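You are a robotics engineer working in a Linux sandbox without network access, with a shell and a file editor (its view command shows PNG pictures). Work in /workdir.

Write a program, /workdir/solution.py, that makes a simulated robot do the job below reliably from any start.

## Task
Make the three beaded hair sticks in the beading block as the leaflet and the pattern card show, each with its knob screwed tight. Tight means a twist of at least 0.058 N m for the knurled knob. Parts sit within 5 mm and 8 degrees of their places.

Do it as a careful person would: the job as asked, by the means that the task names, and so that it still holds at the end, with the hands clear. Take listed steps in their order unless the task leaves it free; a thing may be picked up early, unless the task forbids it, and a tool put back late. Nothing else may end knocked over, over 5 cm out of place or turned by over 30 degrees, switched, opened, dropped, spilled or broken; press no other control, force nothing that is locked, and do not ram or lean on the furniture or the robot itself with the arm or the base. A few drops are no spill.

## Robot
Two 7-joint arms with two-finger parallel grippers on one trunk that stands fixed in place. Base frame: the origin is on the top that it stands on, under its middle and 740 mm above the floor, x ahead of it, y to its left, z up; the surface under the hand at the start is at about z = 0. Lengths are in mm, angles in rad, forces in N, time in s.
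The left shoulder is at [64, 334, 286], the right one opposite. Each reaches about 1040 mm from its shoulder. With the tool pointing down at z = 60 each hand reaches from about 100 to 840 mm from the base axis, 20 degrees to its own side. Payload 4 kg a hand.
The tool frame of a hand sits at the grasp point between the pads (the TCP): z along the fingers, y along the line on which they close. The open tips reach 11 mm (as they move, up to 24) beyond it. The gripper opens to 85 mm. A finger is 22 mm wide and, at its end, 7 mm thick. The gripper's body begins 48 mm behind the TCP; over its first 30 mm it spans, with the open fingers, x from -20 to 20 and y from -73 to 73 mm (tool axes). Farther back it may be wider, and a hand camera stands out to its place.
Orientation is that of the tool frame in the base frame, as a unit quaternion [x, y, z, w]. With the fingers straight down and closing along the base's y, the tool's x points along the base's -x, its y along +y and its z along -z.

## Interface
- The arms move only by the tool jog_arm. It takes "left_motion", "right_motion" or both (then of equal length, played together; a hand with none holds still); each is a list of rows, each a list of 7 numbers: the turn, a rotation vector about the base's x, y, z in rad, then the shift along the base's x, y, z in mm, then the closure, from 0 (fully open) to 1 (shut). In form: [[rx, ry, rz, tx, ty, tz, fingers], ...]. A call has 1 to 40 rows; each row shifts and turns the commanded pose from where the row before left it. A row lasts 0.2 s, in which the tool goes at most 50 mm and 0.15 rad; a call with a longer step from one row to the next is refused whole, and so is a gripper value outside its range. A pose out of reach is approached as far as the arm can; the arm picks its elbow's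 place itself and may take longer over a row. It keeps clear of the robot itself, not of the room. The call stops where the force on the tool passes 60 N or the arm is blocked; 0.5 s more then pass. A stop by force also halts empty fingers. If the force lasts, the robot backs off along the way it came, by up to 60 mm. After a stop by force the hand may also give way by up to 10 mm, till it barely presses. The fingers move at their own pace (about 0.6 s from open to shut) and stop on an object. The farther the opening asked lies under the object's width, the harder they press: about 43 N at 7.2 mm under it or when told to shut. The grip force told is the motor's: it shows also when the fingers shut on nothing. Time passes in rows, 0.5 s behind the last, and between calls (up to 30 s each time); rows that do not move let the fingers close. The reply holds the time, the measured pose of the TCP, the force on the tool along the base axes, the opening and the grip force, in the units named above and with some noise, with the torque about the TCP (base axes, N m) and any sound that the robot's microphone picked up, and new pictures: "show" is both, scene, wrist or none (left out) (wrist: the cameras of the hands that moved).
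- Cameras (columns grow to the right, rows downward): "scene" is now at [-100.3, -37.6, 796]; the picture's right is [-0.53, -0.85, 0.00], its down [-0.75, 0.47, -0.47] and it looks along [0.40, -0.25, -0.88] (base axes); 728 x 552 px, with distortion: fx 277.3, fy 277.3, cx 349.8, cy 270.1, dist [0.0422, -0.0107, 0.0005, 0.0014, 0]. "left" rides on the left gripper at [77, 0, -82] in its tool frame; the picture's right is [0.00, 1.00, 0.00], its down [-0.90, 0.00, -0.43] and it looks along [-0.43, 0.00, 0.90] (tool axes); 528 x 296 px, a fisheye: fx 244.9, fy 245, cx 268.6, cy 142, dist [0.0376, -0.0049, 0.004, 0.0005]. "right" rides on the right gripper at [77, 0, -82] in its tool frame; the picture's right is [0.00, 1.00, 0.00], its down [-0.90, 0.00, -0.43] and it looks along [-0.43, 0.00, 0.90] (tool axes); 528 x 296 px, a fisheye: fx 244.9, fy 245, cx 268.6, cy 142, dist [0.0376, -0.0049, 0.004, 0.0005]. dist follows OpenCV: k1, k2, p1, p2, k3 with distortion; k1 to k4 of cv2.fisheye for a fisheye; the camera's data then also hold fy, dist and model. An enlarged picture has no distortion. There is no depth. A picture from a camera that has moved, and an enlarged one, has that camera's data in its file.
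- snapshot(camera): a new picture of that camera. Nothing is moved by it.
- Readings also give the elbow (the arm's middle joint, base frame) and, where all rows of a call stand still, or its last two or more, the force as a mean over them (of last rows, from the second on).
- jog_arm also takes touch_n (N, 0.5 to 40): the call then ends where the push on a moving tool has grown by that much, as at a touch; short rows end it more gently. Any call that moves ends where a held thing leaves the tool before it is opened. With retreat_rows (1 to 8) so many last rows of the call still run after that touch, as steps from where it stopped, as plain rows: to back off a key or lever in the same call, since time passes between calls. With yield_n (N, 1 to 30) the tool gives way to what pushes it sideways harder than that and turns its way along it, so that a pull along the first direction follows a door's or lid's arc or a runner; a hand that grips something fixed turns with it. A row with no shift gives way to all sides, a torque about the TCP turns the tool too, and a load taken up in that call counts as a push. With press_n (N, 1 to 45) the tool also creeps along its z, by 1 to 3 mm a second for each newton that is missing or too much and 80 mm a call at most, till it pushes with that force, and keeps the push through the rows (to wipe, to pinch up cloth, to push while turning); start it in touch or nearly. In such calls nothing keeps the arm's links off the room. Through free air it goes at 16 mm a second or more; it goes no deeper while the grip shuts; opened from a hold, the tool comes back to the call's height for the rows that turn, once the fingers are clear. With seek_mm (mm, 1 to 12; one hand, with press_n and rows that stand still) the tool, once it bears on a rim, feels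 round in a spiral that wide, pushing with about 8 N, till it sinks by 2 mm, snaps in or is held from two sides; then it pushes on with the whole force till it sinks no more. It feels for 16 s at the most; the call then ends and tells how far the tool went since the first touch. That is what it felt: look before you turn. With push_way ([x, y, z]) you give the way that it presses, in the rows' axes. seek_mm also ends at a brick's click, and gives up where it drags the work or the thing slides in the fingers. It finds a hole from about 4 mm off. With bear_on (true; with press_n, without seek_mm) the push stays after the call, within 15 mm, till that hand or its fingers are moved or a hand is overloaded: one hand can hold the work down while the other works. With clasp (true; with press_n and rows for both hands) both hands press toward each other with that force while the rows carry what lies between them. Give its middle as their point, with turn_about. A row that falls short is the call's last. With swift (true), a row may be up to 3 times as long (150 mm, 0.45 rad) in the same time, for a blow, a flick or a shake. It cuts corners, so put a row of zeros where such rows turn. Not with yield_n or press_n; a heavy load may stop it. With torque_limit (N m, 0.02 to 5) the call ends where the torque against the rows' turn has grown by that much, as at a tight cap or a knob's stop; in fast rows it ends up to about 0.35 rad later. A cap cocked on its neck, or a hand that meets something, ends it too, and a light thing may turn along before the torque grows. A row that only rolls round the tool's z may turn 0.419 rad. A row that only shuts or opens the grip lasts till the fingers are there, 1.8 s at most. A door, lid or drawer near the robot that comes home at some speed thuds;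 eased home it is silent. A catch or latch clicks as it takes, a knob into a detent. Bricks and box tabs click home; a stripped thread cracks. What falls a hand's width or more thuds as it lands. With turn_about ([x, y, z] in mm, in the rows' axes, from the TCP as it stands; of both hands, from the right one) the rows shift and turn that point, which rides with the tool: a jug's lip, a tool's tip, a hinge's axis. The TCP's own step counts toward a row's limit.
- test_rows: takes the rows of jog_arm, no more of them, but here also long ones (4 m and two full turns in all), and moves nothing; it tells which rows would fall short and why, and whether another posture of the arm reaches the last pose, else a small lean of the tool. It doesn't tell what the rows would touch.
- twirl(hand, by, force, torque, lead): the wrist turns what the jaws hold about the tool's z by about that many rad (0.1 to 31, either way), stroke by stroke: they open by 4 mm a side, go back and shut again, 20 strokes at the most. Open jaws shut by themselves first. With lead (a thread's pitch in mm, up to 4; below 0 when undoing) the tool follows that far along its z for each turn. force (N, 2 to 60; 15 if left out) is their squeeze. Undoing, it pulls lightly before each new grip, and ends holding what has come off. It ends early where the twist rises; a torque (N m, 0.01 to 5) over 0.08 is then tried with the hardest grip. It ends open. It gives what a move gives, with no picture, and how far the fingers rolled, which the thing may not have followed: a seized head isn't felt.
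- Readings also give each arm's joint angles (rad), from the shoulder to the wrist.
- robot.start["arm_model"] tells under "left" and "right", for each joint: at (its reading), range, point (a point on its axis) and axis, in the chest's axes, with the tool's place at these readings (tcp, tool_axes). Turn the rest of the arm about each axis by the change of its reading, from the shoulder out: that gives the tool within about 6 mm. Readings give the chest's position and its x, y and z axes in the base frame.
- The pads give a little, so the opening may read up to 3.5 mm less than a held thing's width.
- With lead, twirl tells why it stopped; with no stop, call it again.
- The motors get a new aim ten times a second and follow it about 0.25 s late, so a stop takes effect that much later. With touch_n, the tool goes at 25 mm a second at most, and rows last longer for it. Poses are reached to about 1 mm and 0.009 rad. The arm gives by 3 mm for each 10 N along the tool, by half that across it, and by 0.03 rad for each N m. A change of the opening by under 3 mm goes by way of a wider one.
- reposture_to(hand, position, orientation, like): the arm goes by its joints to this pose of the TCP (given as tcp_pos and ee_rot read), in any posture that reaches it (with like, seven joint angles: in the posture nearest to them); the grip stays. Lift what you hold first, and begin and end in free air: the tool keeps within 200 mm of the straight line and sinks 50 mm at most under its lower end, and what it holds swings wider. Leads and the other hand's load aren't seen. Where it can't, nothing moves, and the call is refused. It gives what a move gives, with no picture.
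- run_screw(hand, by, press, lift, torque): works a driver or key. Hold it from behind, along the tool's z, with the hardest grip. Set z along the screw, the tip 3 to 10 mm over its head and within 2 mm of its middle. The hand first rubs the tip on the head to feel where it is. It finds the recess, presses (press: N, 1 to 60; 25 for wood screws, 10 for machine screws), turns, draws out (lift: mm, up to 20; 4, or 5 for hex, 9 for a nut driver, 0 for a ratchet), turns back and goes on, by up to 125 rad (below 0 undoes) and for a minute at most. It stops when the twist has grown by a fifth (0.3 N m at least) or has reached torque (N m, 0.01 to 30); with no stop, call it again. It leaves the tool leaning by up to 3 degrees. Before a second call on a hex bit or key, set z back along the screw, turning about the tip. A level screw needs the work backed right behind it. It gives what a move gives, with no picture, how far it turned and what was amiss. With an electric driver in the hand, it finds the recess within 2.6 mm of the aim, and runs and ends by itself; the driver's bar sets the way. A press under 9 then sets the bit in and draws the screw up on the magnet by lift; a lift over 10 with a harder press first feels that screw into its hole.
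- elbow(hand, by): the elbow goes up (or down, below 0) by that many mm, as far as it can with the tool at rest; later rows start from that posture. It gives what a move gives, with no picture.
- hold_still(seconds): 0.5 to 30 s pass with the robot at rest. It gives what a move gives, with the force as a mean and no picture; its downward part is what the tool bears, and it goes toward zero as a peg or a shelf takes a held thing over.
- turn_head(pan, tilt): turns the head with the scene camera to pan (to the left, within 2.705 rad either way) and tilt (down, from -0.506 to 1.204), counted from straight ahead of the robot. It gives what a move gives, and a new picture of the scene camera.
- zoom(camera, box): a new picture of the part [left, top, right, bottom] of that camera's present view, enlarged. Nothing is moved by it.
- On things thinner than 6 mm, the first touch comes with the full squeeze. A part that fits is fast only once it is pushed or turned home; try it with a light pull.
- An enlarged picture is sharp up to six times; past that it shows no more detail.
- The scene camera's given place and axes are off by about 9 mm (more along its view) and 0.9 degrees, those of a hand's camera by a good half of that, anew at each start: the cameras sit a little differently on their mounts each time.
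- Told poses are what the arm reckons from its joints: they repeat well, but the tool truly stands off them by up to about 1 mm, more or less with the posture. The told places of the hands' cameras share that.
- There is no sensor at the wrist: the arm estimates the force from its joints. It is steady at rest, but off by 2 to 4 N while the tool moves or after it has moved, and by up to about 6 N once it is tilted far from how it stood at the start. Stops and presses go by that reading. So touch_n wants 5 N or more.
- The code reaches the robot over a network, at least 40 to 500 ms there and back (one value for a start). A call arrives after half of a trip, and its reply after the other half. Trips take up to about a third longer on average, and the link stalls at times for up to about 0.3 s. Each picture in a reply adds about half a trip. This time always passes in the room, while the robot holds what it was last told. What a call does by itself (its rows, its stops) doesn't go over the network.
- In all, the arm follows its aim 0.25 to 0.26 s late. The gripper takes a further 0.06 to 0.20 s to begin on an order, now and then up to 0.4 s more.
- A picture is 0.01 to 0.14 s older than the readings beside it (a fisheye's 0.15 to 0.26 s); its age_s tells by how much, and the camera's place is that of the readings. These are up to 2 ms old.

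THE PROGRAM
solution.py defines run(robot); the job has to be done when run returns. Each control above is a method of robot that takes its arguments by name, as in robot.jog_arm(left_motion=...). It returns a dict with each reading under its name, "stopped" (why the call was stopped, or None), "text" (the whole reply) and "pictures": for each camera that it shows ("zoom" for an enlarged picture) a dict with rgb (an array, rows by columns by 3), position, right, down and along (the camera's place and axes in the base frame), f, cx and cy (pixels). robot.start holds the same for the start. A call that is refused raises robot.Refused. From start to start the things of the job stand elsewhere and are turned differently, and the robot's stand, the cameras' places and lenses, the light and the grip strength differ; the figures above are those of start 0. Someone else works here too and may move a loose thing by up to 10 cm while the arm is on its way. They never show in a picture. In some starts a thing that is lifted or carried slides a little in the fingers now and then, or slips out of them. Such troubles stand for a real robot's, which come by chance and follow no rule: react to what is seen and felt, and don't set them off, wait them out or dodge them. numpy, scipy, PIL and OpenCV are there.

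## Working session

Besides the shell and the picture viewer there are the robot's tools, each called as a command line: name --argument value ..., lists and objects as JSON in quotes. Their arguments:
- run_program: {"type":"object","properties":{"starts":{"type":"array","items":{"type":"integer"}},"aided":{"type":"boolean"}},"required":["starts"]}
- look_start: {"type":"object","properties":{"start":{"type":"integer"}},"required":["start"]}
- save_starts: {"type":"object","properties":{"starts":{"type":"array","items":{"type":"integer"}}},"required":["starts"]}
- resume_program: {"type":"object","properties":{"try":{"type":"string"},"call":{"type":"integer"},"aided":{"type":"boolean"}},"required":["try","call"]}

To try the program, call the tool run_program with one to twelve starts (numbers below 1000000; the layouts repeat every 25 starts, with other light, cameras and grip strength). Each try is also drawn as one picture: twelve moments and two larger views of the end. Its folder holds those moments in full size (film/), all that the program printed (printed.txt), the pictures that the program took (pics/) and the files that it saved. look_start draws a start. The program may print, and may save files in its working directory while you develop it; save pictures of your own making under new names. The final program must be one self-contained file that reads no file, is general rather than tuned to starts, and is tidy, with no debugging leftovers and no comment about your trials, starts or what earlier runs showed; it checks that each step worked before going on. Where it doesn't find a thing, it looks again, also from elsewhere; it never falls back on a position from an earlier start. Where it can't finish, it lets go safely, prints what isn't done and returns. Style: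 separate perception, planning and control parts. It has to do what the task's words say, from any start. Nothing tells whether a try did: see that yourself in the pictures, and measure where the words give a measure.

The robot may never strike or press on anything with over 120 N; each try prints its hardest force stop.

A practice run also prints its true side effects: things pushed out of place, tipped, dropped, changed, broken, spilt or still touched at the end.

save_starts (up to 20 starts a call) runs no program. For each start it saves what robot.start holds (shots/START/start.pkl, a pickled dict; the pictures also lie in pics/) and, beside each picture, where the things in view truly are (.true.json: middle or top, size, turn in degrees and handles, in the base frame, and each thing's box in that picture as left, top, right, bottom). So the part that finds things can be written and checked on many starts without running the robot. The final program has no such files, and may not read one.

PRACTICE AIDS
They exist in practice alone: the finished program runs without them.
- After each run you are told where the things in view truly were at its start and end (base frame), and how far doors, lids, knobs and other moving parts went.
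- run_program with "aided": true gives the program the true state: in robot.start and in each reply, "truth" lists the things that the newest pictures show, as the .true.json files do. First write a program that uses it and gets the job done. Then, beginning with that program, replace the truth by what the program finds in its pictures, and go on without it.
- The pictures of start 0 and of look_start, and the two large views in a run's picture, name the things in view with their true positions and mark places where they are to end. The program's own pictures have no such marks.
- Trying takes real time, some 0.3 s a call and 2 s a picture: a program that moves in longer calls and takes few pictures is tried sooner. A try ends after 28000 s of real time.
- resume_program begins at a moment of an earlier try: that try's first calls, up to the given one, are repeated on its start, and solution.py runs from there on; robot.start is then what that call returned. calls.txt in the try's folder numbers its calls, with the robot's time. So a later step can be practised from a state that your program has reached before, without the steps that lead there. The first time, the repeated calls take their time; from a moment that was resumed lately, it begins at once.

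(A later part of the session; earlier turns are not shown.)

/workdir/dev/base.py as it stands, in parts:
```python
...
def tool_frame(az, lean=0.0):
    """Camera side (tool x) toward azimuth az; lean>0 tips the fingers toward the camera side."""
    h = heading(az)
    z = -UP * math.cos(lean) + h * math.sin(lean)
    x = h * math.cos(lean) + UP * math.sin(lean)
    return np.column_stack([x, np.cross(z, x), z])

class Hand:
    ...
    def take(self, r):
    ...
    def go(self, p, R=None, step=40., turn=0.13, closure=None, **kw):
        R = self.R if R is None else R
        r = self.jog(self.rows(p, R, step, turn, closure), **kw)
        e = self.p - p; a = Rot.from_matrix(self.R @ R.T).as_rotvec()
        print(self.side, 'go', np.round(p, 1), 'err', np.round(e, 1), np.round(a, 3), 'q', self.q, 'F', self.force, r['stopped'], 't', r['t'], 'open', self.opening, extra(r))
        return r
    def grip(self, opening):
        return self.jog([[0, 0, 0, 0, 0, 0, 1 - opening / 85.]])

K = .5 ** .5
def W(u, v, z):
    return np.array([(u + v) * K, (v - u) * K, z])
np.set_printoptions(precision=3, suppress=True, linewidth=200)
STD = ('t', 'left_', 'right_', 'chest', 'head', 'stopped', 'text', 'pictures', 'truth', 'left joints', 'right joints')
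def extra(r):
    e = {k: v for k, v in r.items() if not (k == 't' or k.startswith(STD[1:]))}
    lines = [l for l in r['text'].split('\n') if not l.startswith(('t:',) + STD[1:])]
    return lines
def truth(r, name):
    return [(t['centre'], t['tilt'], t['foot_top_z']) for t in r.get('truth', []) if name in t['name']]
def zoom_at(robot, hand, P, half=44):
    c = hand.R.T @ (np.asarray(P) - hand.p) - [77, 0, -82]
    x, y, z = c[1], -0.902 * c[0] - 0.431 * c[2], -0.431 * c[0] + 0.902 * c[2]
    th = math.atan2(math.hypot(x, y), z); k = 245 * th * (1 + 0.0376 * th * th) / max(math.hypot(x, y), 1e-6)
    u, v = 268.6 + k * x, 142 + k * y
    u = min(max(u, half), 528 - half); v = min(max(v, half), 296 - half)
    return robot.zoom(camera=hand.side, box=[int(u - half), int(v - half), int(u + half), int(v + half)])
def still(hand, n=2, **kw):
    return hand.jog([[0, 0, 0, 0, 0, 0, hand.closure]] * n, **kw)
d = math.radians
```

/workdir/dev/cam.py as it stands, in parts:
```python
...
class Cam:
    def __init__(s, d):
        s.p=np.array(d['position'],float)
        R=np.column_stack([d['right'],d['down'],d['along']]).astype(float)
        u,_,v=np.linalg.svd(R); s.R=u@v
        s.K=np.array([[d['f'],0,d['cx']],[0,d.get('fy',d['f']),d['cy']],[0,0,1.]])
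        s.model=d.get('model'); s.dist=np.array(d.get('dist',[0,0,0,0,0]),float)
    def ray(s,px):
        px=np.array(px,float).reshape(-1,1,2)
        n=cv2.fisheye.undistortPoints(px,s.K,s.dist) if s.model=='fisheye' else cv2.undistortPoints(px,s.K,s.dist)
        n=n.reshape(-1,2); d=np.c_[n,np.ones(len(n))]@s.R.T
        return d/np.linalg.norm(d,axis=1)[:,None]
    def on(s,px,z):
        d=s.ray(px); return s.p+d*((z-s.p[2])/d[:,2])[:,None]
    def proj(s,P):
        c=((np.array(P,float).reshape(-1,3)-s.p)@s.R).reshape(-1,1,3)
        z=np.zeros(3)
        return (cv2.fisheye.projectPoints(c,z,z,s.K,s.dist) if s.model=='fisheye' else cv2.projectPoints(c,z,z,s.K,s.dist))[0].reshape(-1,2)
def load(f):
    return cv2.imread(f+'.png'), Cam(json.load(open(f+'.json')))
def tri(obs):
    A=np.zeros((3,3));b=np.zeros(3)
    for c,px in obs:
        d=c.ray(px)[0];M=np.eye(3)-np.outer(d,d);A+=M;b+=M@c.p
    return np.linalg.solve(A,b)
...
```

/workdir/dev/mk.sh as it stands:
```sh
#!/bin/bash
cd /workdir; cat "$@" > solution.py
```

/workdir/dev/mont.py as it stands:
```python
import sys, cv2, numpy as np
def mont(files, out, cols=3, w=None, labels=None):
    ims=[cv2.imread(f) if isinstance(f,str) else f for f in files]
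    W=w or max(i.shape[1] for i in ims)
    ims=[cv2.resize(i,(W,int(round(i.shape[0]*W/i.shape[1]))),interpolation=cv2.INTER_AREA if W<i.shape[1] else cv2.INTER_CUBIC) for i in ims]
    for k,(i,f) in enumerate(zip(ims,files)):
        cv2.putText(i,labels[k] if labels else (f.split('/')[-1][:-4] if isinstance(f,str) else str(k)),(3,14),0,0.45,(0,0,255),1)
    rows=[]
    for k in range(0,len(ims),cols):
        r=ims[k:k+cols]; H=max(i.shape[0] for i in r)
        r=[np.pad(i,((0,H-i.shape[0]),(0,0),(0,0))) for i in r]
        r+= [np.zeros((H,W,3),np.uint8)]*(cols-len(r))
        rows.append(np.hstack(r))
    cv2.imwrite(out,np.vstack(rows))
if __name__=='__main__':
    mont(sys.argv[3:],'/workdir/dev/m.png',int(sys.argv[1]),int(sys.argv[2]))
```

```bash
cd /workdir/runs/006_start0; cut -c1-330 printed.txt; cd pics;  python3 /workdir/dev/mont.py 3 500 $(ls *.png | grep -v ^000 | grep -v right)
```

```text
right go [ 388.9 -601.   250. ] err [-0.4 -0.4 -0.7] [ 0.003 -0.     0.003] q [-0.588  0.332  0.145  1.649 -0.054  1.166 -0.822] F [-0.8  0.5  0.4] None t 3.2 open 85.1 []
left go [ 247.5 -106.1  380. ] err [-0.3 -0.2  0.1] [-0.002 -0.001  0.001] q [ 1.251  0.387  0.147  1.14  -0.056  1.614  0.803] F [-0.4  0.1  1.8] None t 5.8 open 85.1 []
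left go [ 115.3 -160.5  330. ] err [-0.5 -0.1 -0.9] [0.002 0.004 0.004] q [ 1.621  0.445  0.279  1.222 -0.122  1.492 -0.576] F [-1.2  0.3  0.2] None t 8.2 open 85.1 []
left go [ 115.3 -160.5   90. ] err [ 0.5 -0.4 -0.2] [ 0.001 -0.003 -0.   ] q [ 1.618  0.684  0.255  1.649 -0.211  0.836 -0.492] F [-0.3  0.6  1.1] None t 9.9 open 29.9 []
s1 plain left hand would fall short: row 1 (row 1: the arm would meet the robot's body; short by 43.0 mm and 0.0 rad; no clear posture reaches the last pose from here; it does with the tool turned by [-0.262, 0.0, 0.0] rad about the base axes)
s1 roll15 every row is in reach
s1 roll25 every row is in reach
s1 roll25 lean15 every row is in reach
s2 plain every row is in reach
s2 lean15 every row is in reach
s1 shaft every row is in reach
left go [ 115.4 -160.4   36. ] err [-0.3  0.8 -0.7] [ 0.001 -0.003 -0.   ] q [ 1.599  0.775  0.222  1.689 -0.234  0.703 -0.475] F [-0.3  0.6  0.6] None t 14.4 open 29.9 []
12.1 42.3 []
left go [ 115.4 -160.4  150. ] err [-0.1  0.3  0.3] [ 0.002  0.004 -0.002] q [ 1.632  0.593  0.283  1.587 -0.192  0.99  -0.504] F [-1.   0.1 -1.3] None t 17.4 open 12.1 []
[([29.0, -210.0, 20.0], 90, [12.0, 27.0]), ([63.0, -176.0, 20.0], 90, [12.0, 27.0]), ([98.0, -143.0, 135.0], 90, [127.0, 143.0])] [ 115.8 -160.2  150.2]
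left go [ 183.8 -240.4  220. ] err [ 0.1 -1.2  0.7] [ 0.004  0.001 -0.002] q [ 1.717  0.553  0.4    1.485 -0.01   0.853 -0.609] F [-1.4  1.3  0.6] None t 20.0 open 12.1 []
left go [ 275.8 -332.3  200. ] err [-1.1 -0.3 -0.2] [-0.002 -0.002 -0.005] q [ 1.248  1.119 -0.494  1.834  2.529  1.655 -2.649] F [-1.8  2.   2.8] None t 25.8 open 11.7 []
h1 lean90 yaw-20 z118 every row is in reach
h1 lean90 yaw-20 z175 every row is in reach
h1 lean90 yaw-10 z118 left hand would fall short: row 1 (row 1: the arm would meet the robot's body; short by 24.0 mm and 0.035 rad; no clear posture reaches the last pose from here; it does with the tool turned by [-0.157
h1 lean90 yaw-10 z175 left hand would fall short: row 1 (row 1: the arm would meet the robot's body; short by 10.0 mm and 0.017 rad; no clear posture reaches the last pose from here; it does with the tool turned by [-0.157
h1 lean90 yaw0 z118 left hand would fall short: row 1 (row 1: the arm would meet the robot's body; short by 27.0 mm and 0.0 rad; no clear posture reaches the last pose from here; it does with the tool turned by [0.0, 0.0
h1 lean90 yaw0 z175 left hand would fall short: row 1 (row 1: the arm would meet the robot's body; short by 15.0 mm and 0.0 rad; no clear posture reaches the last pose from here; it does with the tool turned by [0.0, 0.0
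h1 lean90 yaw10 z118 every row is in reach
h1 lean90 yaw10 z175 every row is in reach
h1 lean90 yaw20 z118 every row is in reach
h1 lean90 yaw20 z175 every row is in reach
h1 lean75 yaw-20 z118 every row is in reach
h1 lean75 yaw-20 z175 every row is in reach
h1 lean75 yaw-10 z118 every row is in reach
h1 lean75 yaw-10 z175 every row is in reach
h1 lean75 yaw0 z118 every row is in reach
h1 lean75 yaw0 z175 every row is in reach
h1 lean75 yaw10 z118 every row is in reach
h1 lean75 yaw10 z175 every row is in reach
h1 lean75 yaw20 z118 every row is in reach
h1 lean75 yaw20 z175 every row is in reach
left go [ 317.5 -374.1  175. ] err [-0.2  0.6 -0.8] [-0.    -0.    -0.001] q [ 1.21   1.192 -0.452  1.66   2.595  1.522 -2.618] F [-2.5  2.2  3.9] None t 28.6 open 11.7 []
left go [ 317.5 -374.1  170. ] err [1.2 0.3 0.3] [-0.    -0.     0.002] q [ 1.208  1.201 -0.449  1.655  2.601  1.522 -2.621] F [-2.1  1.7  4. ] None t 29.4 open 11.7 []
[([29.0, -210.0, 20.0], 90, [12.0, 27.0]), ([63.0, -176.0, 20.0], 90, [12.0, 27.0]), ([328.0, -384.0, 145.0], 0, [61.0, 229.0])] [ 318.6 -373.8  170.6]
left go [ 317.5 -374.1  150. ] err [-0.2 -0.   0.4] [-0.    -0.     0.005] q [ 1.216  1.246 -0.44   1.634  2.615  1.543 -2.641] F [-1.   1.1  3.5] None t 32.2 open 11.7 []
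left go [ 317.5 -374.1  135. ] err [-0.4  0.2 -0.8] [-0.    -0.    -0.001] q [ 1.22   1.279 -0.431  1.618  2.625  1.552 -2.651] F [-1.5  2.7  4.4] None t 33.6 open 11.7 []
left go [ 317.5 -374.1  125. ] err [-0.3 -0.   0. ] [-0.001 -0.001  0.002] q [ 1.223  1.299 -0.428  1.607  2.63   1.555 -2.66 ] F [-1.5  1.7  5. ] None t 34.8 open 11.7 []
left go [ 317.5 -374.1  115. ] err [ 0.4 -0.1 -0.5] [0.001 0.001 0.002] q [ 1.225  1.321 -0.421  1.593  2.639  1.562 -2.667] F [-2.3  1.9  4. ] None t 36.0 open 11.7 []
left go [ 317.5 -374.1  105. ] err [ 0.7 -1.   9.1] [-0.008 -0.006  0.005] q [ 1.229  1.33  -0.419  1.583  2.642  1.571 -2.67 ] F [-2.2  2.3  4.8] stopped in row 3 (left hand): the force on the tool changed by as much as was asked; the commanded pose now lies on the row's line, as far along as the tool got t 37.7 open 11.7 []
[([29.0, -210.0, 20.0], 90, [12.0, 27.0]), ([63.0, -176.0, 20.0], 90, [12.0, 27.0]), ([328.0, -385.0, 89.0], 1, [5.0, 173.0])] [ 318.  -374.6  114.2] [-0.5  2.2  4.4]
[]
[([29.0, -210.0, 20.0], 90, [12.0, 27.0]), ([63.0, -176.0, 20.0], 90, [12.0, 27.0]), ([327.0, -385.0, 89.0], 1, [5.0, 173.0])]
left go [ 282.8 -339.4  125. ] err [ 0.9  0.6 -0.3] [-0.    -0.     0.002] q [ 1.255  1.292 -0.454  1.738  2.597  1.693 -2.704] F [-0.5  2.2  2.2] None t 42.0 open 30.4 []
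[([29.0, -210.0, 20.0], 90, [12.0, 27.0]), ([63.0, -176.0, 20.0], 90, [12.0, 27.0]), ([327.0, -385.0, 89.0], 1, [5.0, 173.0])]
```

View /workdir/dev/m.png

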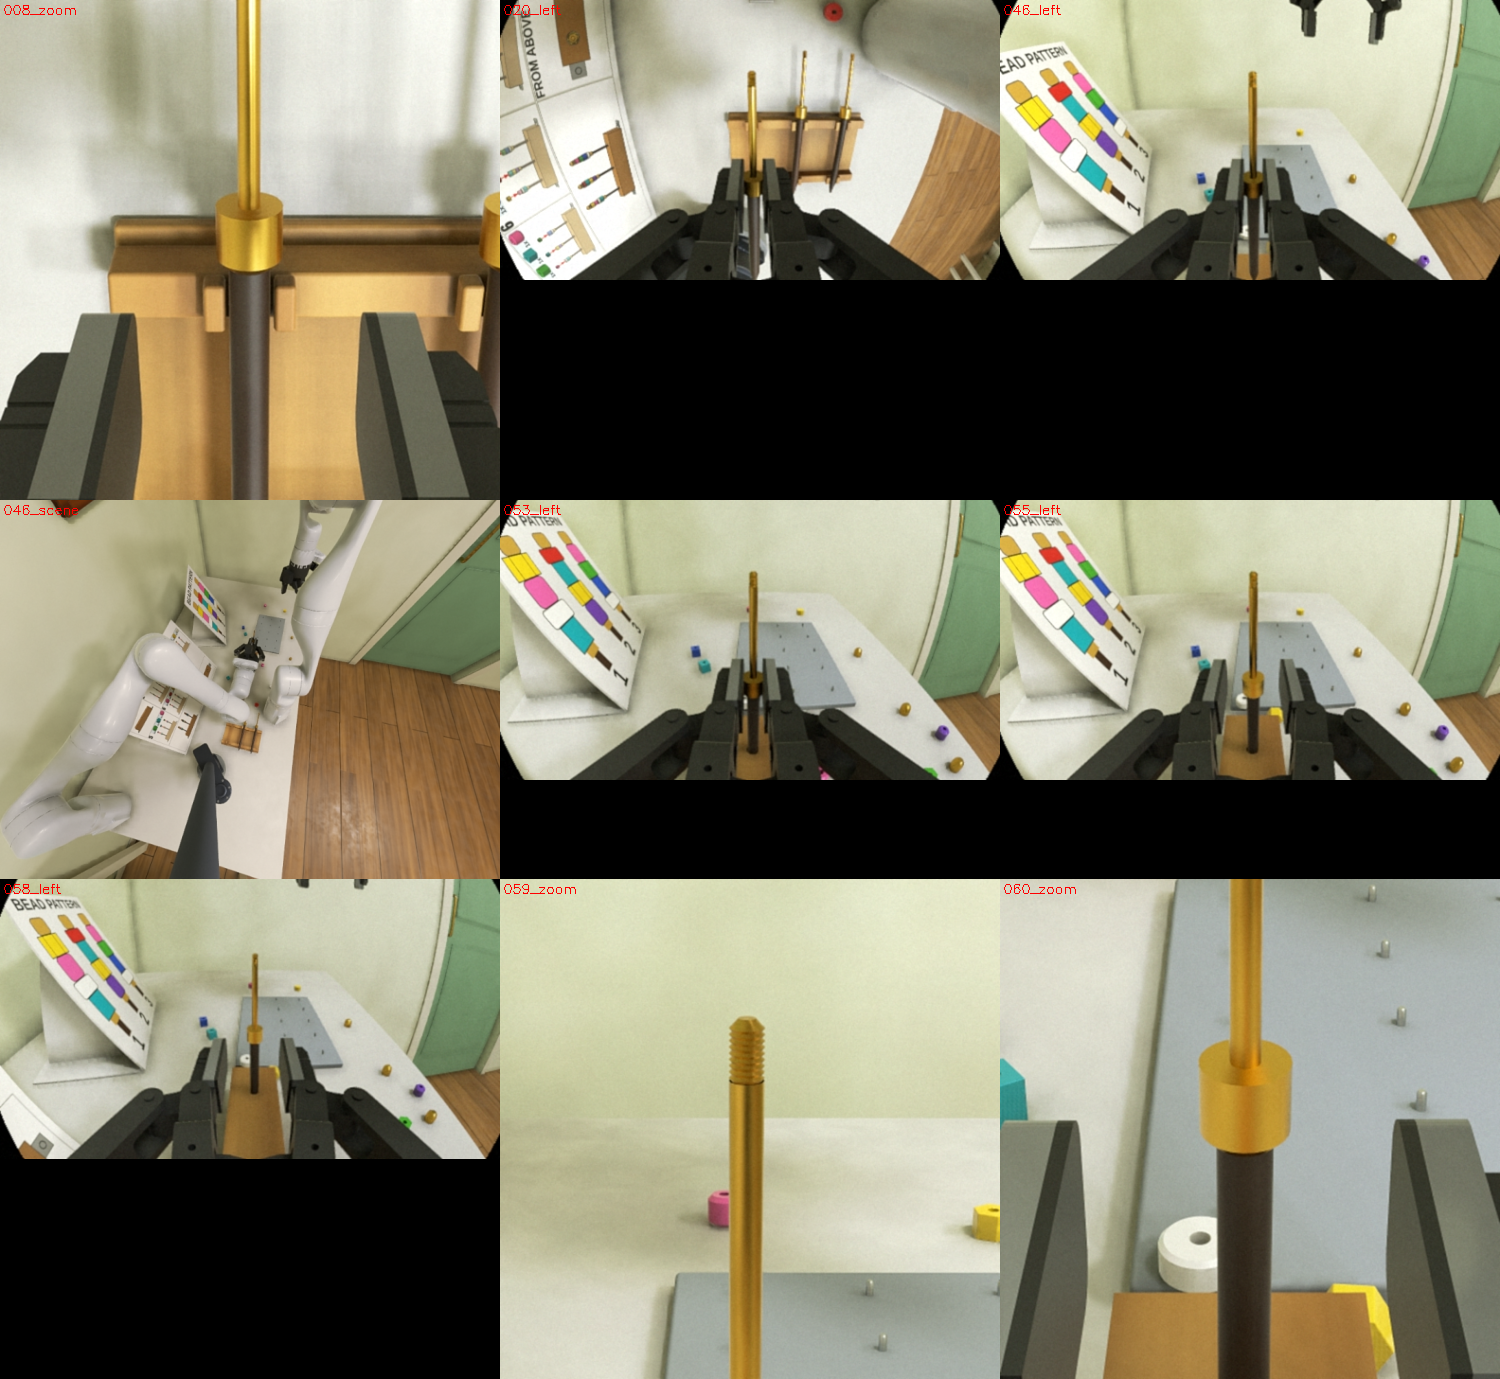

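```bash
cd /workdir; tail -4 runs/006_start0/calls.txt; cat > dev/e4.py <<'EOF'
def run(robot):
    R = Hand(robot, 'right'); L = Hand(robot, 'left')
    L.closure = 1 - 30 / 85
    L.go(W(400, -40, 200), tool_frame(d(315), d(80)))
    print(extra(L.take(robot.elbow(hand='left', by=200))), L.q)
    L.go(W(200, -40, 330), tool_frame(d(315), d(10)))
    L.go(W(0, 150, 380), tool_frame(d(315), d(0)))
    R.take(L.last)
    tip = np.array([326.6, -385.0, 173.])
    def fetch(p, az, h, w):
        F = tool_frame(d(az))
        R.go([R.p[0], R.p[1], 240])
        R.go([p[0], p[1], 240], F, closure=1 - (w + 12) / 85)
        R.go([p[0], p[1], 75], F); still(R)
        zoom_at(robot, R, p)
        R.go([p[0], p[1], 26], F, step=10, touch_n=8)
        R.go([p[0], p[1], 26], F)
        r = R.grip(0); print('grip', r['right_opening'], r['right_grasp_force'], R.p, R.force)
        zoom_at(robot, R, p)
        R.go([p[0], p[1], 240], F)
    def thread(off, zend, az=45):
        F = tool_frame(d(az))
        R.go([*(tip[:2] + off), 240], F)
        R.go([*(tip[:2] + off), 220], F)
        R.go([*(tip[:2] + off), 220], F)
        r = still(R, show='wrist'); print(R.p, truth(r, 'stick')[-1])
        zoom_at(robot, R, R.p + [0, 0, -30])
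        R.go([*(tip[:2] + off), 203], F)
        r = R.go([*(tip[:2] + off), zend], F, step=3, touch_n=6)
        r = still(R, show='wrist'); print(R.p, R.force, [t for t in r['truth'] if t['centre'][2] > 50])
        return r
    def drop():
        r = R.grip(R.opening + 10); print(extra(r))
        R.go([R.p[0], R.p[1], 240])
        r = still(R, show='wrist'); print([(t['name'], t['centre'], t['tilt'], t['yaw'], t['foot_top_z']) for t in r['truth'] if t['centre'][2] > 50])
    fetch([501, -459, 7], -56 + 45, 14, 14); thread([0, 0], 135); drop()
    fetch([547, -474, 7], 110 - 45, 14, 14); thread([1.0, 0], 150); drop()
    fetch([402, -446, 13], 0, 9, 19) if False else None
EOF
dev/mk.sh dev/base.py dev/e4.py
```

```text
51 42.0 s jog_arm
52 43.0 s jog_arm
53 43.1 s zoom
54 43.2 s zoom
```

resume_program --try "runs/006_start0" --call 52 --aided true

```text
start 0: the program ran to its end; ended at 99 s after 46 calls; force stops 0; side effects: none; picture: runs/007_start0/film.png
truly, at the start (base frame, mm): hair stick middle [29.0, -210.0, 20.0], turned 45.0 degrees; cube bead middle [311.0, -245.0, 7.0], turned -130.0 degrees; disc bead middle [169.0, -393.0, 5.0], turned -77.0 degrees; barrel bead middle [288.0, -425.0, 7.0], turned -44.0 degrees; hexagon bead middle [364.0, -455.0, 8.0], turned -155.0 degrees; hair stick middle [63.0, -176.0, 20.0], turned 45.0 degrees; barrel bead middle [195.0, -552.0, 7.0], turned 27.0 degrees; hexagon bead middle [535.0, -750.0, 6.0], turned -71.0 degrees; cube bead middle [501.0, -459.0, 7.0], turned -56.0 degrees; disc bead middle [129.0, -284.0, 5.0], turned 165.0 degrees; hair stick middle [97.0, -142.0, 20.0], turned 45.0 degrees; disc bead middle [402.0, -446.0, 13.0], turned 44.0 degrees; cube bead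 middle [547.0, -474.0, 7.0], turned 110.0 degrees; hexagon bead middle [198.0, -482.0, 6.0], turned 57.0 degrees; barrel bead middle [630.0, -677.0, 7.0], turned -158.0 degrees; knurled knob middle [170.0, -514.0, 8.0], turned -144.0 degrees
truly, at the end (base frame, mm): hair stick middle [29.0, -210.0, 20.0], turned 45.0 degrees; cube bead middle [311.0, -245.0, 7.0], turned -130.0 degrees; disc bead middle [169.0, -393.0, 5.0], turned -77.0 degrees; barrel bead middle [288.0, -425.0, 7.0], turned -44.0 degrees; hexagon bead middle [364.0, -455.0, 8.0], turned -155.0 degrees; hair stick middle [63.0, -176.0, 20.0], turned 45.0 degrees; barrel bead middle [195.0, -552.0, 7.0], turned 27.0 degrees; hexagon bead middle [535.0, -750.0, 6.0], turned -71.0 degrees; cube bead middle [306.0, -637.0, 7.0], turned -166.0 degrees; disc bead middle [129.0, -284.0, 5.0], turned 165.0 degrees; hair stick middle [329.0, -383.0, 89.0], turned -19.0 degrees; disc bead middle [402.0, -446.0, 13.0], turned 44.0 degrees; cube bead middle [679.0, -579.0, 7.0], turned 107.0 degrees; hexagon bead middle [198.0, -482.0, 6.0], turned 57.0 degrees; barrel bead middle [630.0, -677.0, 7.0], turned -158.0 degrees; knurled knob middle [170.0, -514.0, 8.0], turned -144.0 degrees
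-1.1 -0.2] [0.    0.007 0.004] q [-0.485  0.557 -0.332  1.354  0.183  1.267  1.281] F [-0.7  2.   0.3] None t 78.5 open 26.0 []
right go [ 547 -474   75] err [-0.8  0.8 -0.6] [-0.004  0.002  0.002] q [-0.454  0.75  -0.274  1.597  0.26   0.831  1.21 ] F [-1.  -0.2 -0.1] None t 80.2 open 26.0 []
right go [ 547 -474   26] err [-0.3  0.6  0.2] [-0.001 -0.003 -0.003] q [-0.442  0.831 -0.25   1.625  0.281  0.719  1.189] F [ 1.8  0.3 -1.7] None t 83.9 open 26.0 []
right go [ 547 -474   26] err [ 0.2 -0.7 -0.1] [-0.001 -0.003 -0.003] q [-0.445  0.833 -0.251  1.623  0.281  0.721  1.192] F [ 2.3  0.2 -1.3] None t 84.7 open 26.0 []
grip 14.1 43.0 [ 547.2 -474.7   25.8] [ 2.   0.3 -1.1]
right go [ 547 -474  240] err [ 0.8 -0.2  0.9] [ 0.001 -0.002 -0.001] q [-0.49   0.552 -0.335  1.36   0.18   1.26   1.278] F [-0.5  2.2  0.5] None t 87.8 open 14.1 []
right go [ 327.6 -385.   240. ] err [-0.3  0.3 -1.1] [-0.001  0.002  0.   ] q [-0.527  0.014 -0.325  2.086  0.007  1.045  0.984] F [-0.2  1.8 -1.3] None t 89.7 open 14.1 []
right go [ 327.6 -385.   220. ] err [ 0.1  0.3 -0.2] [0.002 0.001 0.003] q [-0.524  0.042 -0.323  2.129  0.014  0.972  0.981] F [ 0.6  0.4 -0.4] None t 90.6 open 14.1 []
right go [ 327.6 -385.   220. ] err [0.  0.2 0.3] [ 0.005 -0.002  0.003] q [-0.525  0.042 -0.321  2.128  0.009  0.976  0.986] F [ 0.6  0.1 -1. ] None t 91.4 open 14.1 []
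[ 327.5 -384.8  220.2] ([329.0, -383.0, 89.0], 2, [5.0, 173.0])
right go [ 327.6 -385.   203. ] err [0.1 0.  0.3] [-0.002  0.004  0.002] q [-0.513  0.077 -0.326  2.159  0.033  0.915  0.955] F [-1.  -0.2  1.4] None t 93.4 open 14.1 []
right go [ 327.6 -385.   150. ] err [ 0.5 -0.6 48.9] [-0.002  0.004  0.   ] q [-0.511  0.086 -0.325  2.168  0.037  0.897  0.951] F [-1.2  1.1  0.5] stopped in row 4 (right hand): the force on the tool changed by as much as was asked; the commanded pose now lies on the row's line, as far along as the tool got t 94.8 open 14.1 []
[ 327.5 -385.1  198.7] [-0.6  0.6  0.8] [{'name': 'hair stick', 'centre': [329.0, -383.0, 89.0], 'size': [12.0, 12.0, 168.0], 'yaw': -19.0, 'tilt': 3, 'foot_top_z': [5.0, 173.0]}, {'name': 'cube bead', 'centre': [328.0, -384.0, 180.0], 'size': [20.0, 20.0, 14.0], 'yaw': 91.0, 'tilt': 0, 'foot_top_z': [173.0, 187.0]}]
['heard: thud']
right go [ 327.6 -385.1  240. ] err [-0.5 -0.2  0.2] [-0.002 -0.001 -0.002] q [-0.518  0.012 -0.314  2.082  0.007  1.051  0.988] F [-0.2 -0.3 -0.5] None t 98.3 open 24.4 []
[('hair stick', [329.0, -383.0, 89.0], 3, -19.0, [5.0, 173.0])]
```

```bash
cd /workdir/runs/007_start0; grep -v "^right go" printed.txt | cut -c1-330; grep "stopped" printed.txt | cut -c1-150;  cd pics;  python3 /workdir/dev/mont.py 4 390 $(ls *.png | grep -v ^000 | tail -12)
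```

```text
left go [ 254.6 -311.1  200. ] err [-0.3  0.2  0.2] [-0.     0.001 -0.003] q [ 1.206  1.014 -0.623  1.918  2.384  1.541 -2.562] F [-1.1  1.1  2.8] None t 44.2 open 30.4 []
['left hand out of reach, approached as far as the arm can: row 1'] [ 1.482  0.902 -0.197  1.929  2.272  1.297 -2.793]
left go [ 113.1 -169.7  330. ] err [ 0.9 -0.3 -0.2] [ 0.005 -0.005 -0.001] q [ 1.047  0.483 -0.813  1.319  0.501  1.401 -1.065] F [-1.6  0.6  0.9] None t 49.4 open 30.4 []
left go [106.1 106.1 380. ] err [-1.  -0.4  0. ] [-0.011  0.    -0.002] q [ 0.485 -0.265 -0.611  1.791 -0.155  1.562 -0.291] F [-1.1 -0.3  0.3] None t 51.6 open 30.4 []
grip 14.1 42.3 [ 501.5 -459.5   25.5] [-0.9  1.6  1.4]
[ 327.4 -384.8  219.6] ([327.0, -385.0, 89.0], 1, [5.0, 173.0])
[ 326.2 -384.6  198. ] [-2.7 -0.9  1.5] [{'name': 'cube bead', 'centre': [326.0, -385.0, 180.0], 'size': [20.0, 20.0, 14.0], 'yaw': 0.0, 'tilt': 1, 'foot_top_z': [173.0, 187.0]}, {'name': 'hair stick', 'centre': [327.0, -385.0, 89.0], 'size': [12.0, 12.0, 168.0], 'yaw': -18.0, 'tilt': 1, 'foot_top_z': [5.0, 173.0]}]
['heard: thud']
[('hair stick', [329.0, -383.0, 89.0], 2, -19.0, [5.0, 173.0])]
grip 14.1 43.0 [ 547.2 -474.7   25.8] [ 2.   0.3 -1.1]
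[ 327.5 -384.8  220.2] ([329.0, -383.0, 89.0], 2, [5.0, 173.0])
[ 327.5 -385.1  198.7] [-0.6  0.6  0.8] [{'name': 'hair stick', 'centre': [329.0, -383.0, 89.0], 'size': [12.0, 12.0, 168.0], 'yaw': -19.0, 'tilt': 3, 'foot_top_z': [5.0, 173.0]}, {'name': 'cube bead', 'centre': [328.0, -384.0, 180.0], 'size': [20.0, 20.0, 14.0], 'yaw': 91.0, 'tilt': 0, 'foot_top_z': [173.0, 187.0]}]
['heard: thud']
[('hair stick', [329.0, -383.0, 89.0], 3, -19.0, [5.0, 173.0])]
right go [ 326.6 -385.   135. ] err [-0.4  0.4 63. ] [ 0.001 -0.008  0.   ] q [-0.546  0.073 -0.356  2.183  0.03   0.881  0.956] F [-2.3 -1.   1.5] st
right go [ 327.6 -385.   150. ] err [ 0.5 -0.6 48.9] [-0.002  0.004  0.   ] q [-0.511  0.086 -0.325  2.168  0.037  0.897  0.951] F [-1.2  1.1  0.5] st
```

View /workdir/dev/m.png

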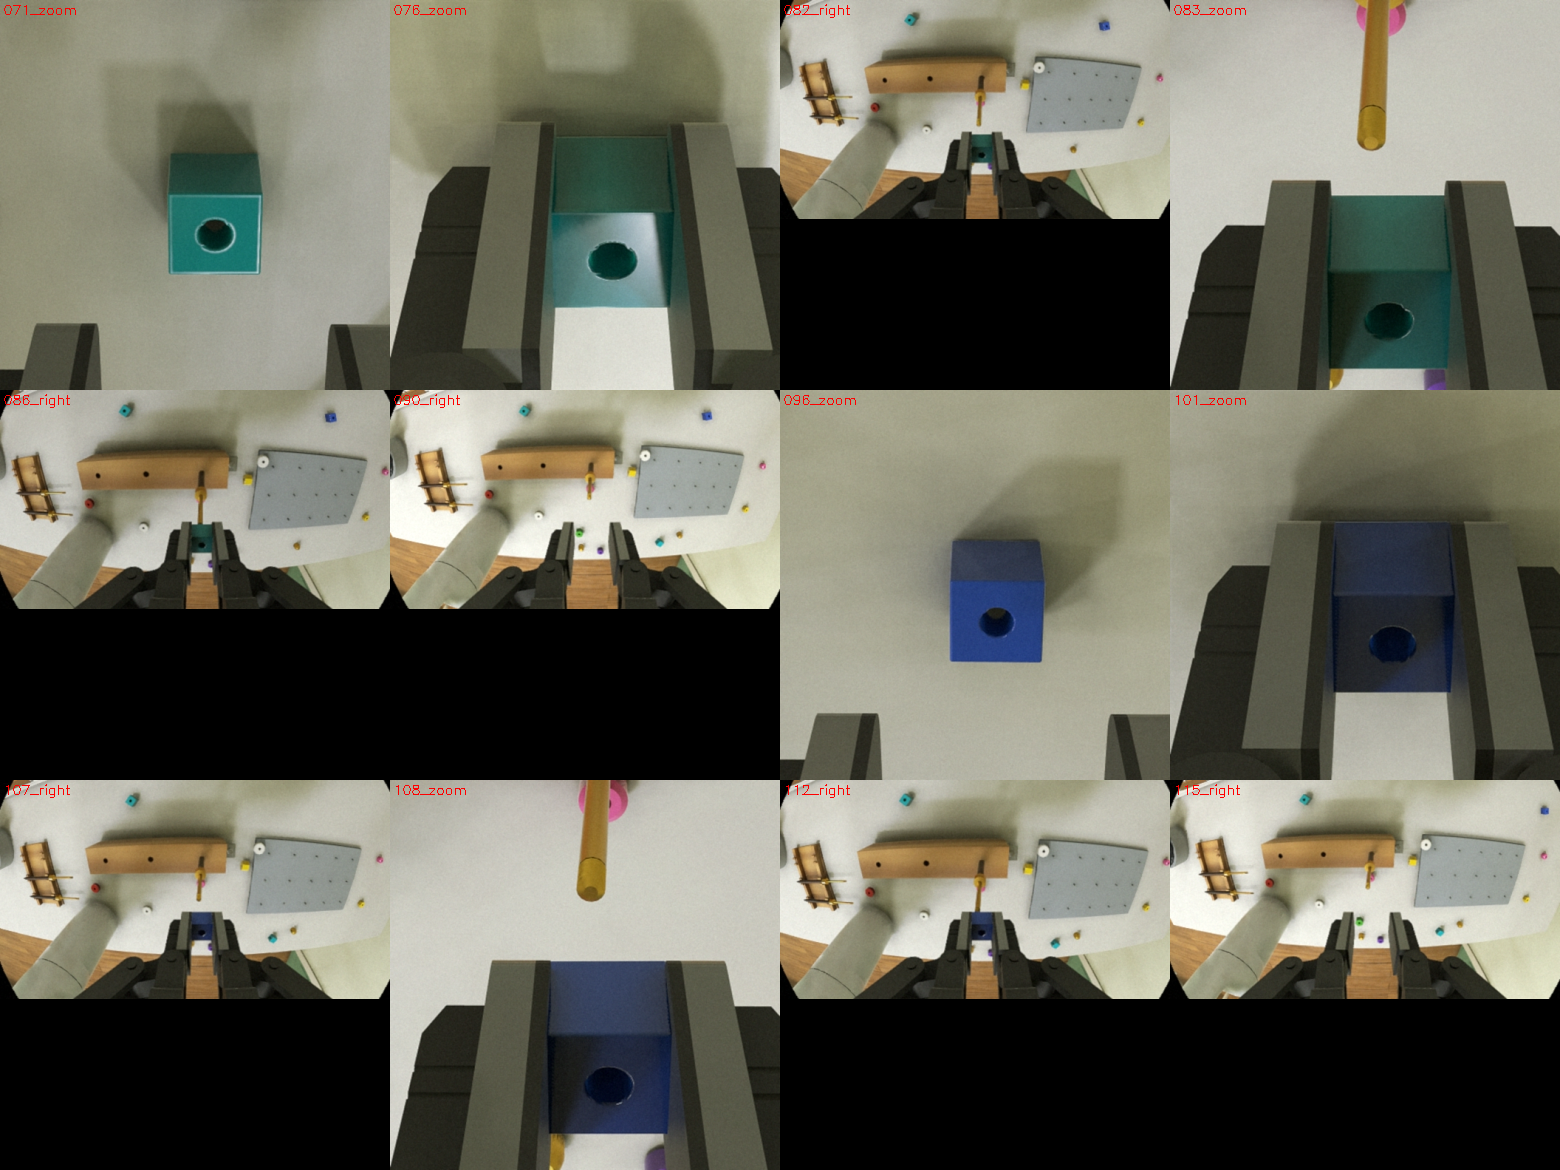

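```bash
cd /workdir; cat runs/007_start0/calls.txt | sed -n '60,100p' | tr '\n' ';' | cut -c1-900; echo; python3 - <<'EOF'
import sys; sys.path.insert(0,'dev')
from cam import *
from scipy.spatial.transform import Rotation as Rot
np.set_printoptions(precision=2,suppress=True)
def L(n):
    im,c=load('runs/007_start0/pics/'+n)
    c.p=c.p+c.R@[-1.72,2.72,-1.27]; c.R=c.R@Rot.from_rotvec(np.array([1.6,-0.27,0.48])/100).as_matrix()
    return c
k=528/390
c=L('071_zoom'); print('cube hover',c.on([215*k,235.5*k],14), c.on([[169*k,195*k],[261*k,195*k],[261*k,274*k],[169*k,274*k]],14), np.linalg.norm(np.diff(c.on([[195*k,235*k],[235*k,235*k]],14),axis=0)), c.K[0,0])
c=L('076_zoom'); print('cube held',c.on([(612-390)*k,260*k],14))
c=L('083_zoom'); print('tip',c.on([(1371-1170)*k,143*k],173),'hole',c.on([(1389-1170)*k,321*k],219.6-25.5+14), 'pin w',np.linalg.norm(np.diff(c.on([[(1357-1170)*k,125*k],[(1386-1170)*k,125*k]],169),axis=0)))
c=L('096_zoom'); print('cube2 hover',c.on([(996.5-780)*k,(622-390)*k],14))
c=L('101_zoom'); print('cube2 held',c.on([(1392.5-1170)*k,(644-390)*k],14))
c=L('108_zoom'); print('tip',c.on([(591-390)*k,(893-780)*k],173),'hole',c.on([(609-390)*k,(1085-780)*k],220.2-25.8+14))
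EOF
```

```text
60 57.8 s jog_arm;61 57.9 s zoom;62 60.5 s jog_arm;63 61.3 s jog_arm;64 62.2 s jog_arm;65 62.3 s zoom;66 64.2 s jog_arm;67 66.4 s jog_arm;68 67.2 s jog_arm;69 68.0 s jog_arm;70 68.9 s jog_arm;71 69.1 s zoom;72 69.9 s jog_arm;73 71.3 s jog_arm;74 72.2 s jog_arm;75 73.8 s jog_arm;76 74.8 s jog_arm;77 75.8 s jog_arm;78 76.6 s jog_arm;79 78.5 s jog_arm;80 80.2 s jog_arm;81 81.2 s jog_arm;82 81.3 s zoom;83 83.9 s jog_arm;84 84.7 s jog_arm;85 85.7 s jog_arm;86 85.8 s zoom;87 87.8 s jog_arm;88 89.7 s jog_arm;89 90.6 s jog_arm;90 91.4 s jog_arm;91 92.4 s jog_arm;92 92.5 s zoom;93 93.4 s jog_arm;94 94.8 s jog_arm;95 95.7 s jog_arm;96 97.3 s jog_arm;97 98.3 s jog_arm;98 99.3 s jog_arm;

cube hover [[ 497.57 -459.64   14.  ]] [[ 505.84 -454.07   14.  ]
 [ 503.09 -467.85   14.  ]
 [ 489.36 -465.48   14.  ]
 [ 492.21 -451.2    14.  ]] 6.218367447722754 1436.2
cube held [[ 495.38 -459.04   14.  ]]
tip [[ 323.63 -386.99  173.  ]] hole [[ 323.03 -390.46  208.1 ]] pin w 4.336739416328749
cube2 hover [[ 546.34 -477.38   14.  ]]
cube2 held [[ 545.59 -479.98   14.  ]]
tip [[ 327.15 -383.33  173.  ]] hole [[ 324.6 -388.9  208.4]]
```

```bash
cd /workdir; python3 - <<'EOF'
import sys; sys.path.insert(0,'dev')
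from cam import *
np.set_printoptions(precision=2,suppress=True)
out=[]
for raw,z in (('runs/007_start0/pics/082_right','runs/007_start0/pics/083_zoom'),('runs/004_start0/pics/003_right','runs/004_start0/pics/004_zoom'),('runs/006_start0/pics/058_left','runs/006_start0/pics/060_zoom')):
    a,ca=load(raw); b,cb=load(z)
    print(open(raw+'.json').read()); print(open(z+'.json').read())
    X,Y=np.meshgrid(np.arange(528.),np.arange(528.))
    px=ca.proj(ca.p+100*cb.ray(np.c_[X.ravel(),Y.ravel()])).reshape(528,528,2).astype(np.float32)
    w=cv2.remap(a,px[...,0],px[...,1],cv2.INTER_CUBIC)
    s=cb.K[0,0]/245
    g1=cv2.cvtColor(w,6).astype(np.float32); g2=cv2.GaussianBlur(cv2.cvtColor(b,6).astype(np.float32),(0,0),s*.6)
    M=np.eye(2,3,dtype=np.float32)
    cc,M=cv2.findTransformECC(g1[100:430,60:470],g2[100:430,60:470],M,cv2.MOTION_AFFINE)
    print(cc,M.round(4), 'centre shift', (M@[205,165,1]-[205,165])/s)
    out.append(np.hstack([w,b]))
cv2.imwrite('dev/m.png',np.vstack(out[:2]))
EOF
```

```text
{"position": [382.5, -330.9, 301.5], "right": [0.706, -0.7082, -0.0008], "down": [-0.6377, -0.6363, 0.4342], "along": [-0.308, -0.3061, -0.9008], "f": 244.9, "cx": 268.6, "cy": 142.0, "fy": 245.0, "dist": [0.0376, -0.0049, 0.004, 0.0005], "model": "fisheye", "age_s": 0.226}
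{"position": [382.5, -330.9, 301.5], "right": [0.706, -0.7082, -0.0008], "down": [-0.6377, -0.6362, 0.4342], "along": [-0.308, -0.3061, -0.9008], "f": 1406.9, "cx": 267.8, "cy": 35.0, "age_s": 0.233}
0.9963085417783204 [[1.01 0.   1.33]
 [0.   0.99 2.74]] centre shift [0.58 0.39]
{"position": [296.9, -384.1, 232.2], "right": [-0.7054, 0.7088, 0.0028], "down": [0.643, 0.6382, 0.4232], "along": [0.2982, 0.3004, -0.906], "f": 244.9, "cx": 268.6, "cy": 142.0, "fy": 245.0, "dist": [0.0376, -0.0049, 0.004, 0.0005], "model": "fisheye", "age_s": 0.239}
{"position": [296.9, -384.2, 232.4], "right": [-0.7057, 0.7085, 0.0035], "down": [0.6427, 0.6381, 0.424], "along": [0.2981, 0.3014, -0.9057], "f": 345.1, "cx": 271.9, "cy": 250.0, "age_s": 0.235}
0.9818289716371029 [[ 1.01  0.01 -6.24]
 [-0.    1.02 -0.22]] centre shift [-1.7   1.39]
{"position": [225.6, -281.2, 201.7], "right": [-0.7061, -0.7081, 0.003], "down": [-0.3043, 0.2996, -0.9042], "along": [0.6395, -0.6393, -0.427], "f": 244.9, "cx": 268.6, "cy": 142.0, "fy": 245.0, "dist": [0.0376, -0.0049, 0.004, 0.0005], "model": "fisheye", "age_s": 0.162}
{"position": [225.6, -281.2, 201.7], "right": [-0.7061, -0.7081, 0.0029], "down": [-0.3043, 0.2997, -0.9042], "along": [0.6395, -0.6393, -0.4271], "f": 1418.5, "cx": 255.5, "cy": 100.5, "age_s": 0.186}
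0.9800402983287445 [[1.   0.   1.92]
 [0.   1.01 0.48]] centre shift [0.57 0.51]
```

```bash
cd /workdir; python3 - <<'EOF'
import sys; sys.path.insert(0,'dev')
from cam import *
np.set_printoptions(precision=4,suppress=True)
for raw,z in (('runs/007_start0/pics/082_right','runs/007_start0/pics/083_zoom'),('runs/007_start0/pics/107_right','runs/007_start0/pics/108_zoom'),('runs/006_start0/pics/058_left','runs/006_start0/pics/060_zoom'),('runs/003_start0/pics/000_right','runs/003_start0/pics/010_zoom'),('runs/003_start0/pics/000_right','runs/003_start0/pics/009_zoom'),('runs/003_start0/pics/000_scene','runs/003_start0/pics/001_zoom'),('runs/003_start0/pics/000_scene','runs/003_start0/pics/004_zoom')):
    if '003_start0' in raw: raw=raw.replace('runs/003_start0','shots/0')
    a,ca=load(raw); b,cb=load(z)
    if '003_start0' in z:
        import pickle; a=pickle.load(open('shots/0/start.pkl','rb'))['pictures'][raw.split('_')[-1]]['rgb'][...,::-1].copy()
    h,w_=b.shape[:2]
    X,Y=np.meshgrid(np.arange(w_*1.),np.arange(h*1.))
    px=(ca.proj(ca.p+100*cb.ray(np.c_[X.ravel(),Y.ravel()]+.5))-.5).reshape(h,w_,2).astype(np.float32)
    w=cv2.remap(a,px[...,0],px[...,1],cv2.INTER_CUBIC)
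    s=cb.K[0,0]/ca.K[0,0]
    g1=cv2.cvtColor(w,6).astype(np.float32); g2=cv2.GaussianBlur(cv2.cvtColor(b,6).astype(np.float32),(0,0),s*.6)
    M=np.eye(2,3,dtype=np.float32)
    mask=((px[...,0]>2)&(px[...,0]<a.shape[1]-3)&(px[...,1]>2)&(px[...,1]<a.shape[0]-3)).astype(np.uint8)
    cc,M=cv2.findTransformECC(g2,g1,M,cv2.MOTION_AFFINE,(3,100,1e-7),mask,3)
    print(z[-8:],round(s,2),round(cc,3),M.ravel(), 'centre shift', (M@[w_/2,h/2,1]-[w_/2,h/2])/s)
EOF
```

```text
083_zoom 5.74 0.996 [ 0.9949  0.0019  0.4141 -0.0006  0.9957  1.5514] centre shift [-0.0738  0.0466]
108_zoom 5.74 0.996 [0.995  0.0028 0.057  0.0001 0.9933 1.838 ] centre shift [-0.0921  0.0162]
060_zoom 5.79 0.986 [ 0.998  -0.0029  0.5343 -0.0042  0.9935  2.6725] centre shift [-0.1291 -0.0262]
010_zoom 2.3 0.979 [ 1.0002 -0.0012  0.0447 -0.0007  1.0002 -0.2217] centre shift [-0.0923 -0.1615]
009_zoom 1.39 0.993 [ 1.0034  0.0016 -0.7262  0.0013  1.0031 -0.7927] centre shift [0.4223 0.2729]
001_zoom 2.76 0.992 [ 1.0011  0.0002 -0.3183  0.      1.001   0.0348] centre shift [0.0555 0.1158]
004_zoom 5.0 0.986 [ 0.9998 -0.001   1.1682 -0.0007  1.0013 -0.042 ] centre shift [0.1619 0.015 ]
```

```bash
cd /workdir; python3 - <<'EOF'
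s=open('dev/cam.py').read()
s=s.replace("s.K=np.array([[d['f'],0,d['cx']],[0,d.get('fy',d['f']),d['cy']],[0,0,1.]])","s.K=np.array([[d['f'],0,d['cx']-.5],[0,d.get('fy',d['f']),d['cy']-.5],[0,0,1.]])")
open('dev/cam.py','w').write(s)
EOF
python3 dev/t_cal.py | grep -v "^  "; python3 - <<'EOF'
import sys; sys.path.insert(0,'/workdir/dev')
import os; os.chdir('/workdir')
from cam import *
from scipy.spatial.transform import Rotation as Rot
from scipy.optimize import least_squares
np.set_printoptions(precision=2,suppress=True)
k=528/390
C=lambda n: load('runs/007_start0/pics/'+n)[1]
obs=[(C('071_zoom'),[215*k,235.5*k],[501,-459,14]),(C('076_zoom'),[(612-390)*k,260*k],[501,-459,14]),(C('096_zoom'),[(996.5-780)*k,(622-390)*k],[547,-474,14]),(C('101_zoom'),[(1392.5-1170)*k,(644-390)*k],[547,-474,14])]
for c,px,P in obs: print(c.on(px,14),P, c.p, c.K[:2].ravel())
print(tri([o[:2] for o in obs[:2]]),tri([o[:2] for o in obs[2:]]))
EOF
```

```text
right [ 1.77 -0.46  0.5  -1.75  2.67 -1.29] sd [0.28 0.18 0.28 0.38 0.45 0.89 0.34 0.32 0.87]
[[354.86 -39.55  53.08]
 [430.69 -40.09  54.  ]
 [506.18 -40.69  54.5 ]]
left [-0.35 -0.17  0.21  1.36  1.56 -5.19] sd [0.82 0.55 0.28 1.17 1.57 0.91 0.66 0.64 2.5 ]
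[[355.76 -40.03  50.05]
 [431.26 -40.05  51.5 ]
 [506.1  -39.95  51.91]]
[[ 497.27 -461.87   14.  ]] [501, -459, 14] [ 576.9 -474.   157.1] [1436.2    0.   261.1    0.  1436.2  220.8]
[[ 496.13 -461.47   14.  ]] [501, -459, 14] [ 577.1 -475.6  107.6] [1382.5    0.   273.2    0.  1382.5  -40.2]
[[ 548.43 -478.21   14.  ]] [547, -474, 14] [ 578.8 -403.2  156.6] [1436.2    0.   261.1    0.  1436.2  220.8]
[[ 548.11 -479.84   14.  ]] [547, -474, 14] [ 580.1 -405.8  108.3] [1388.     0.   272.9    0.  1388.   -29. ]
[ 499.4  -462.12   17.8 ] [ 549.79 -475.4    19.52]
```

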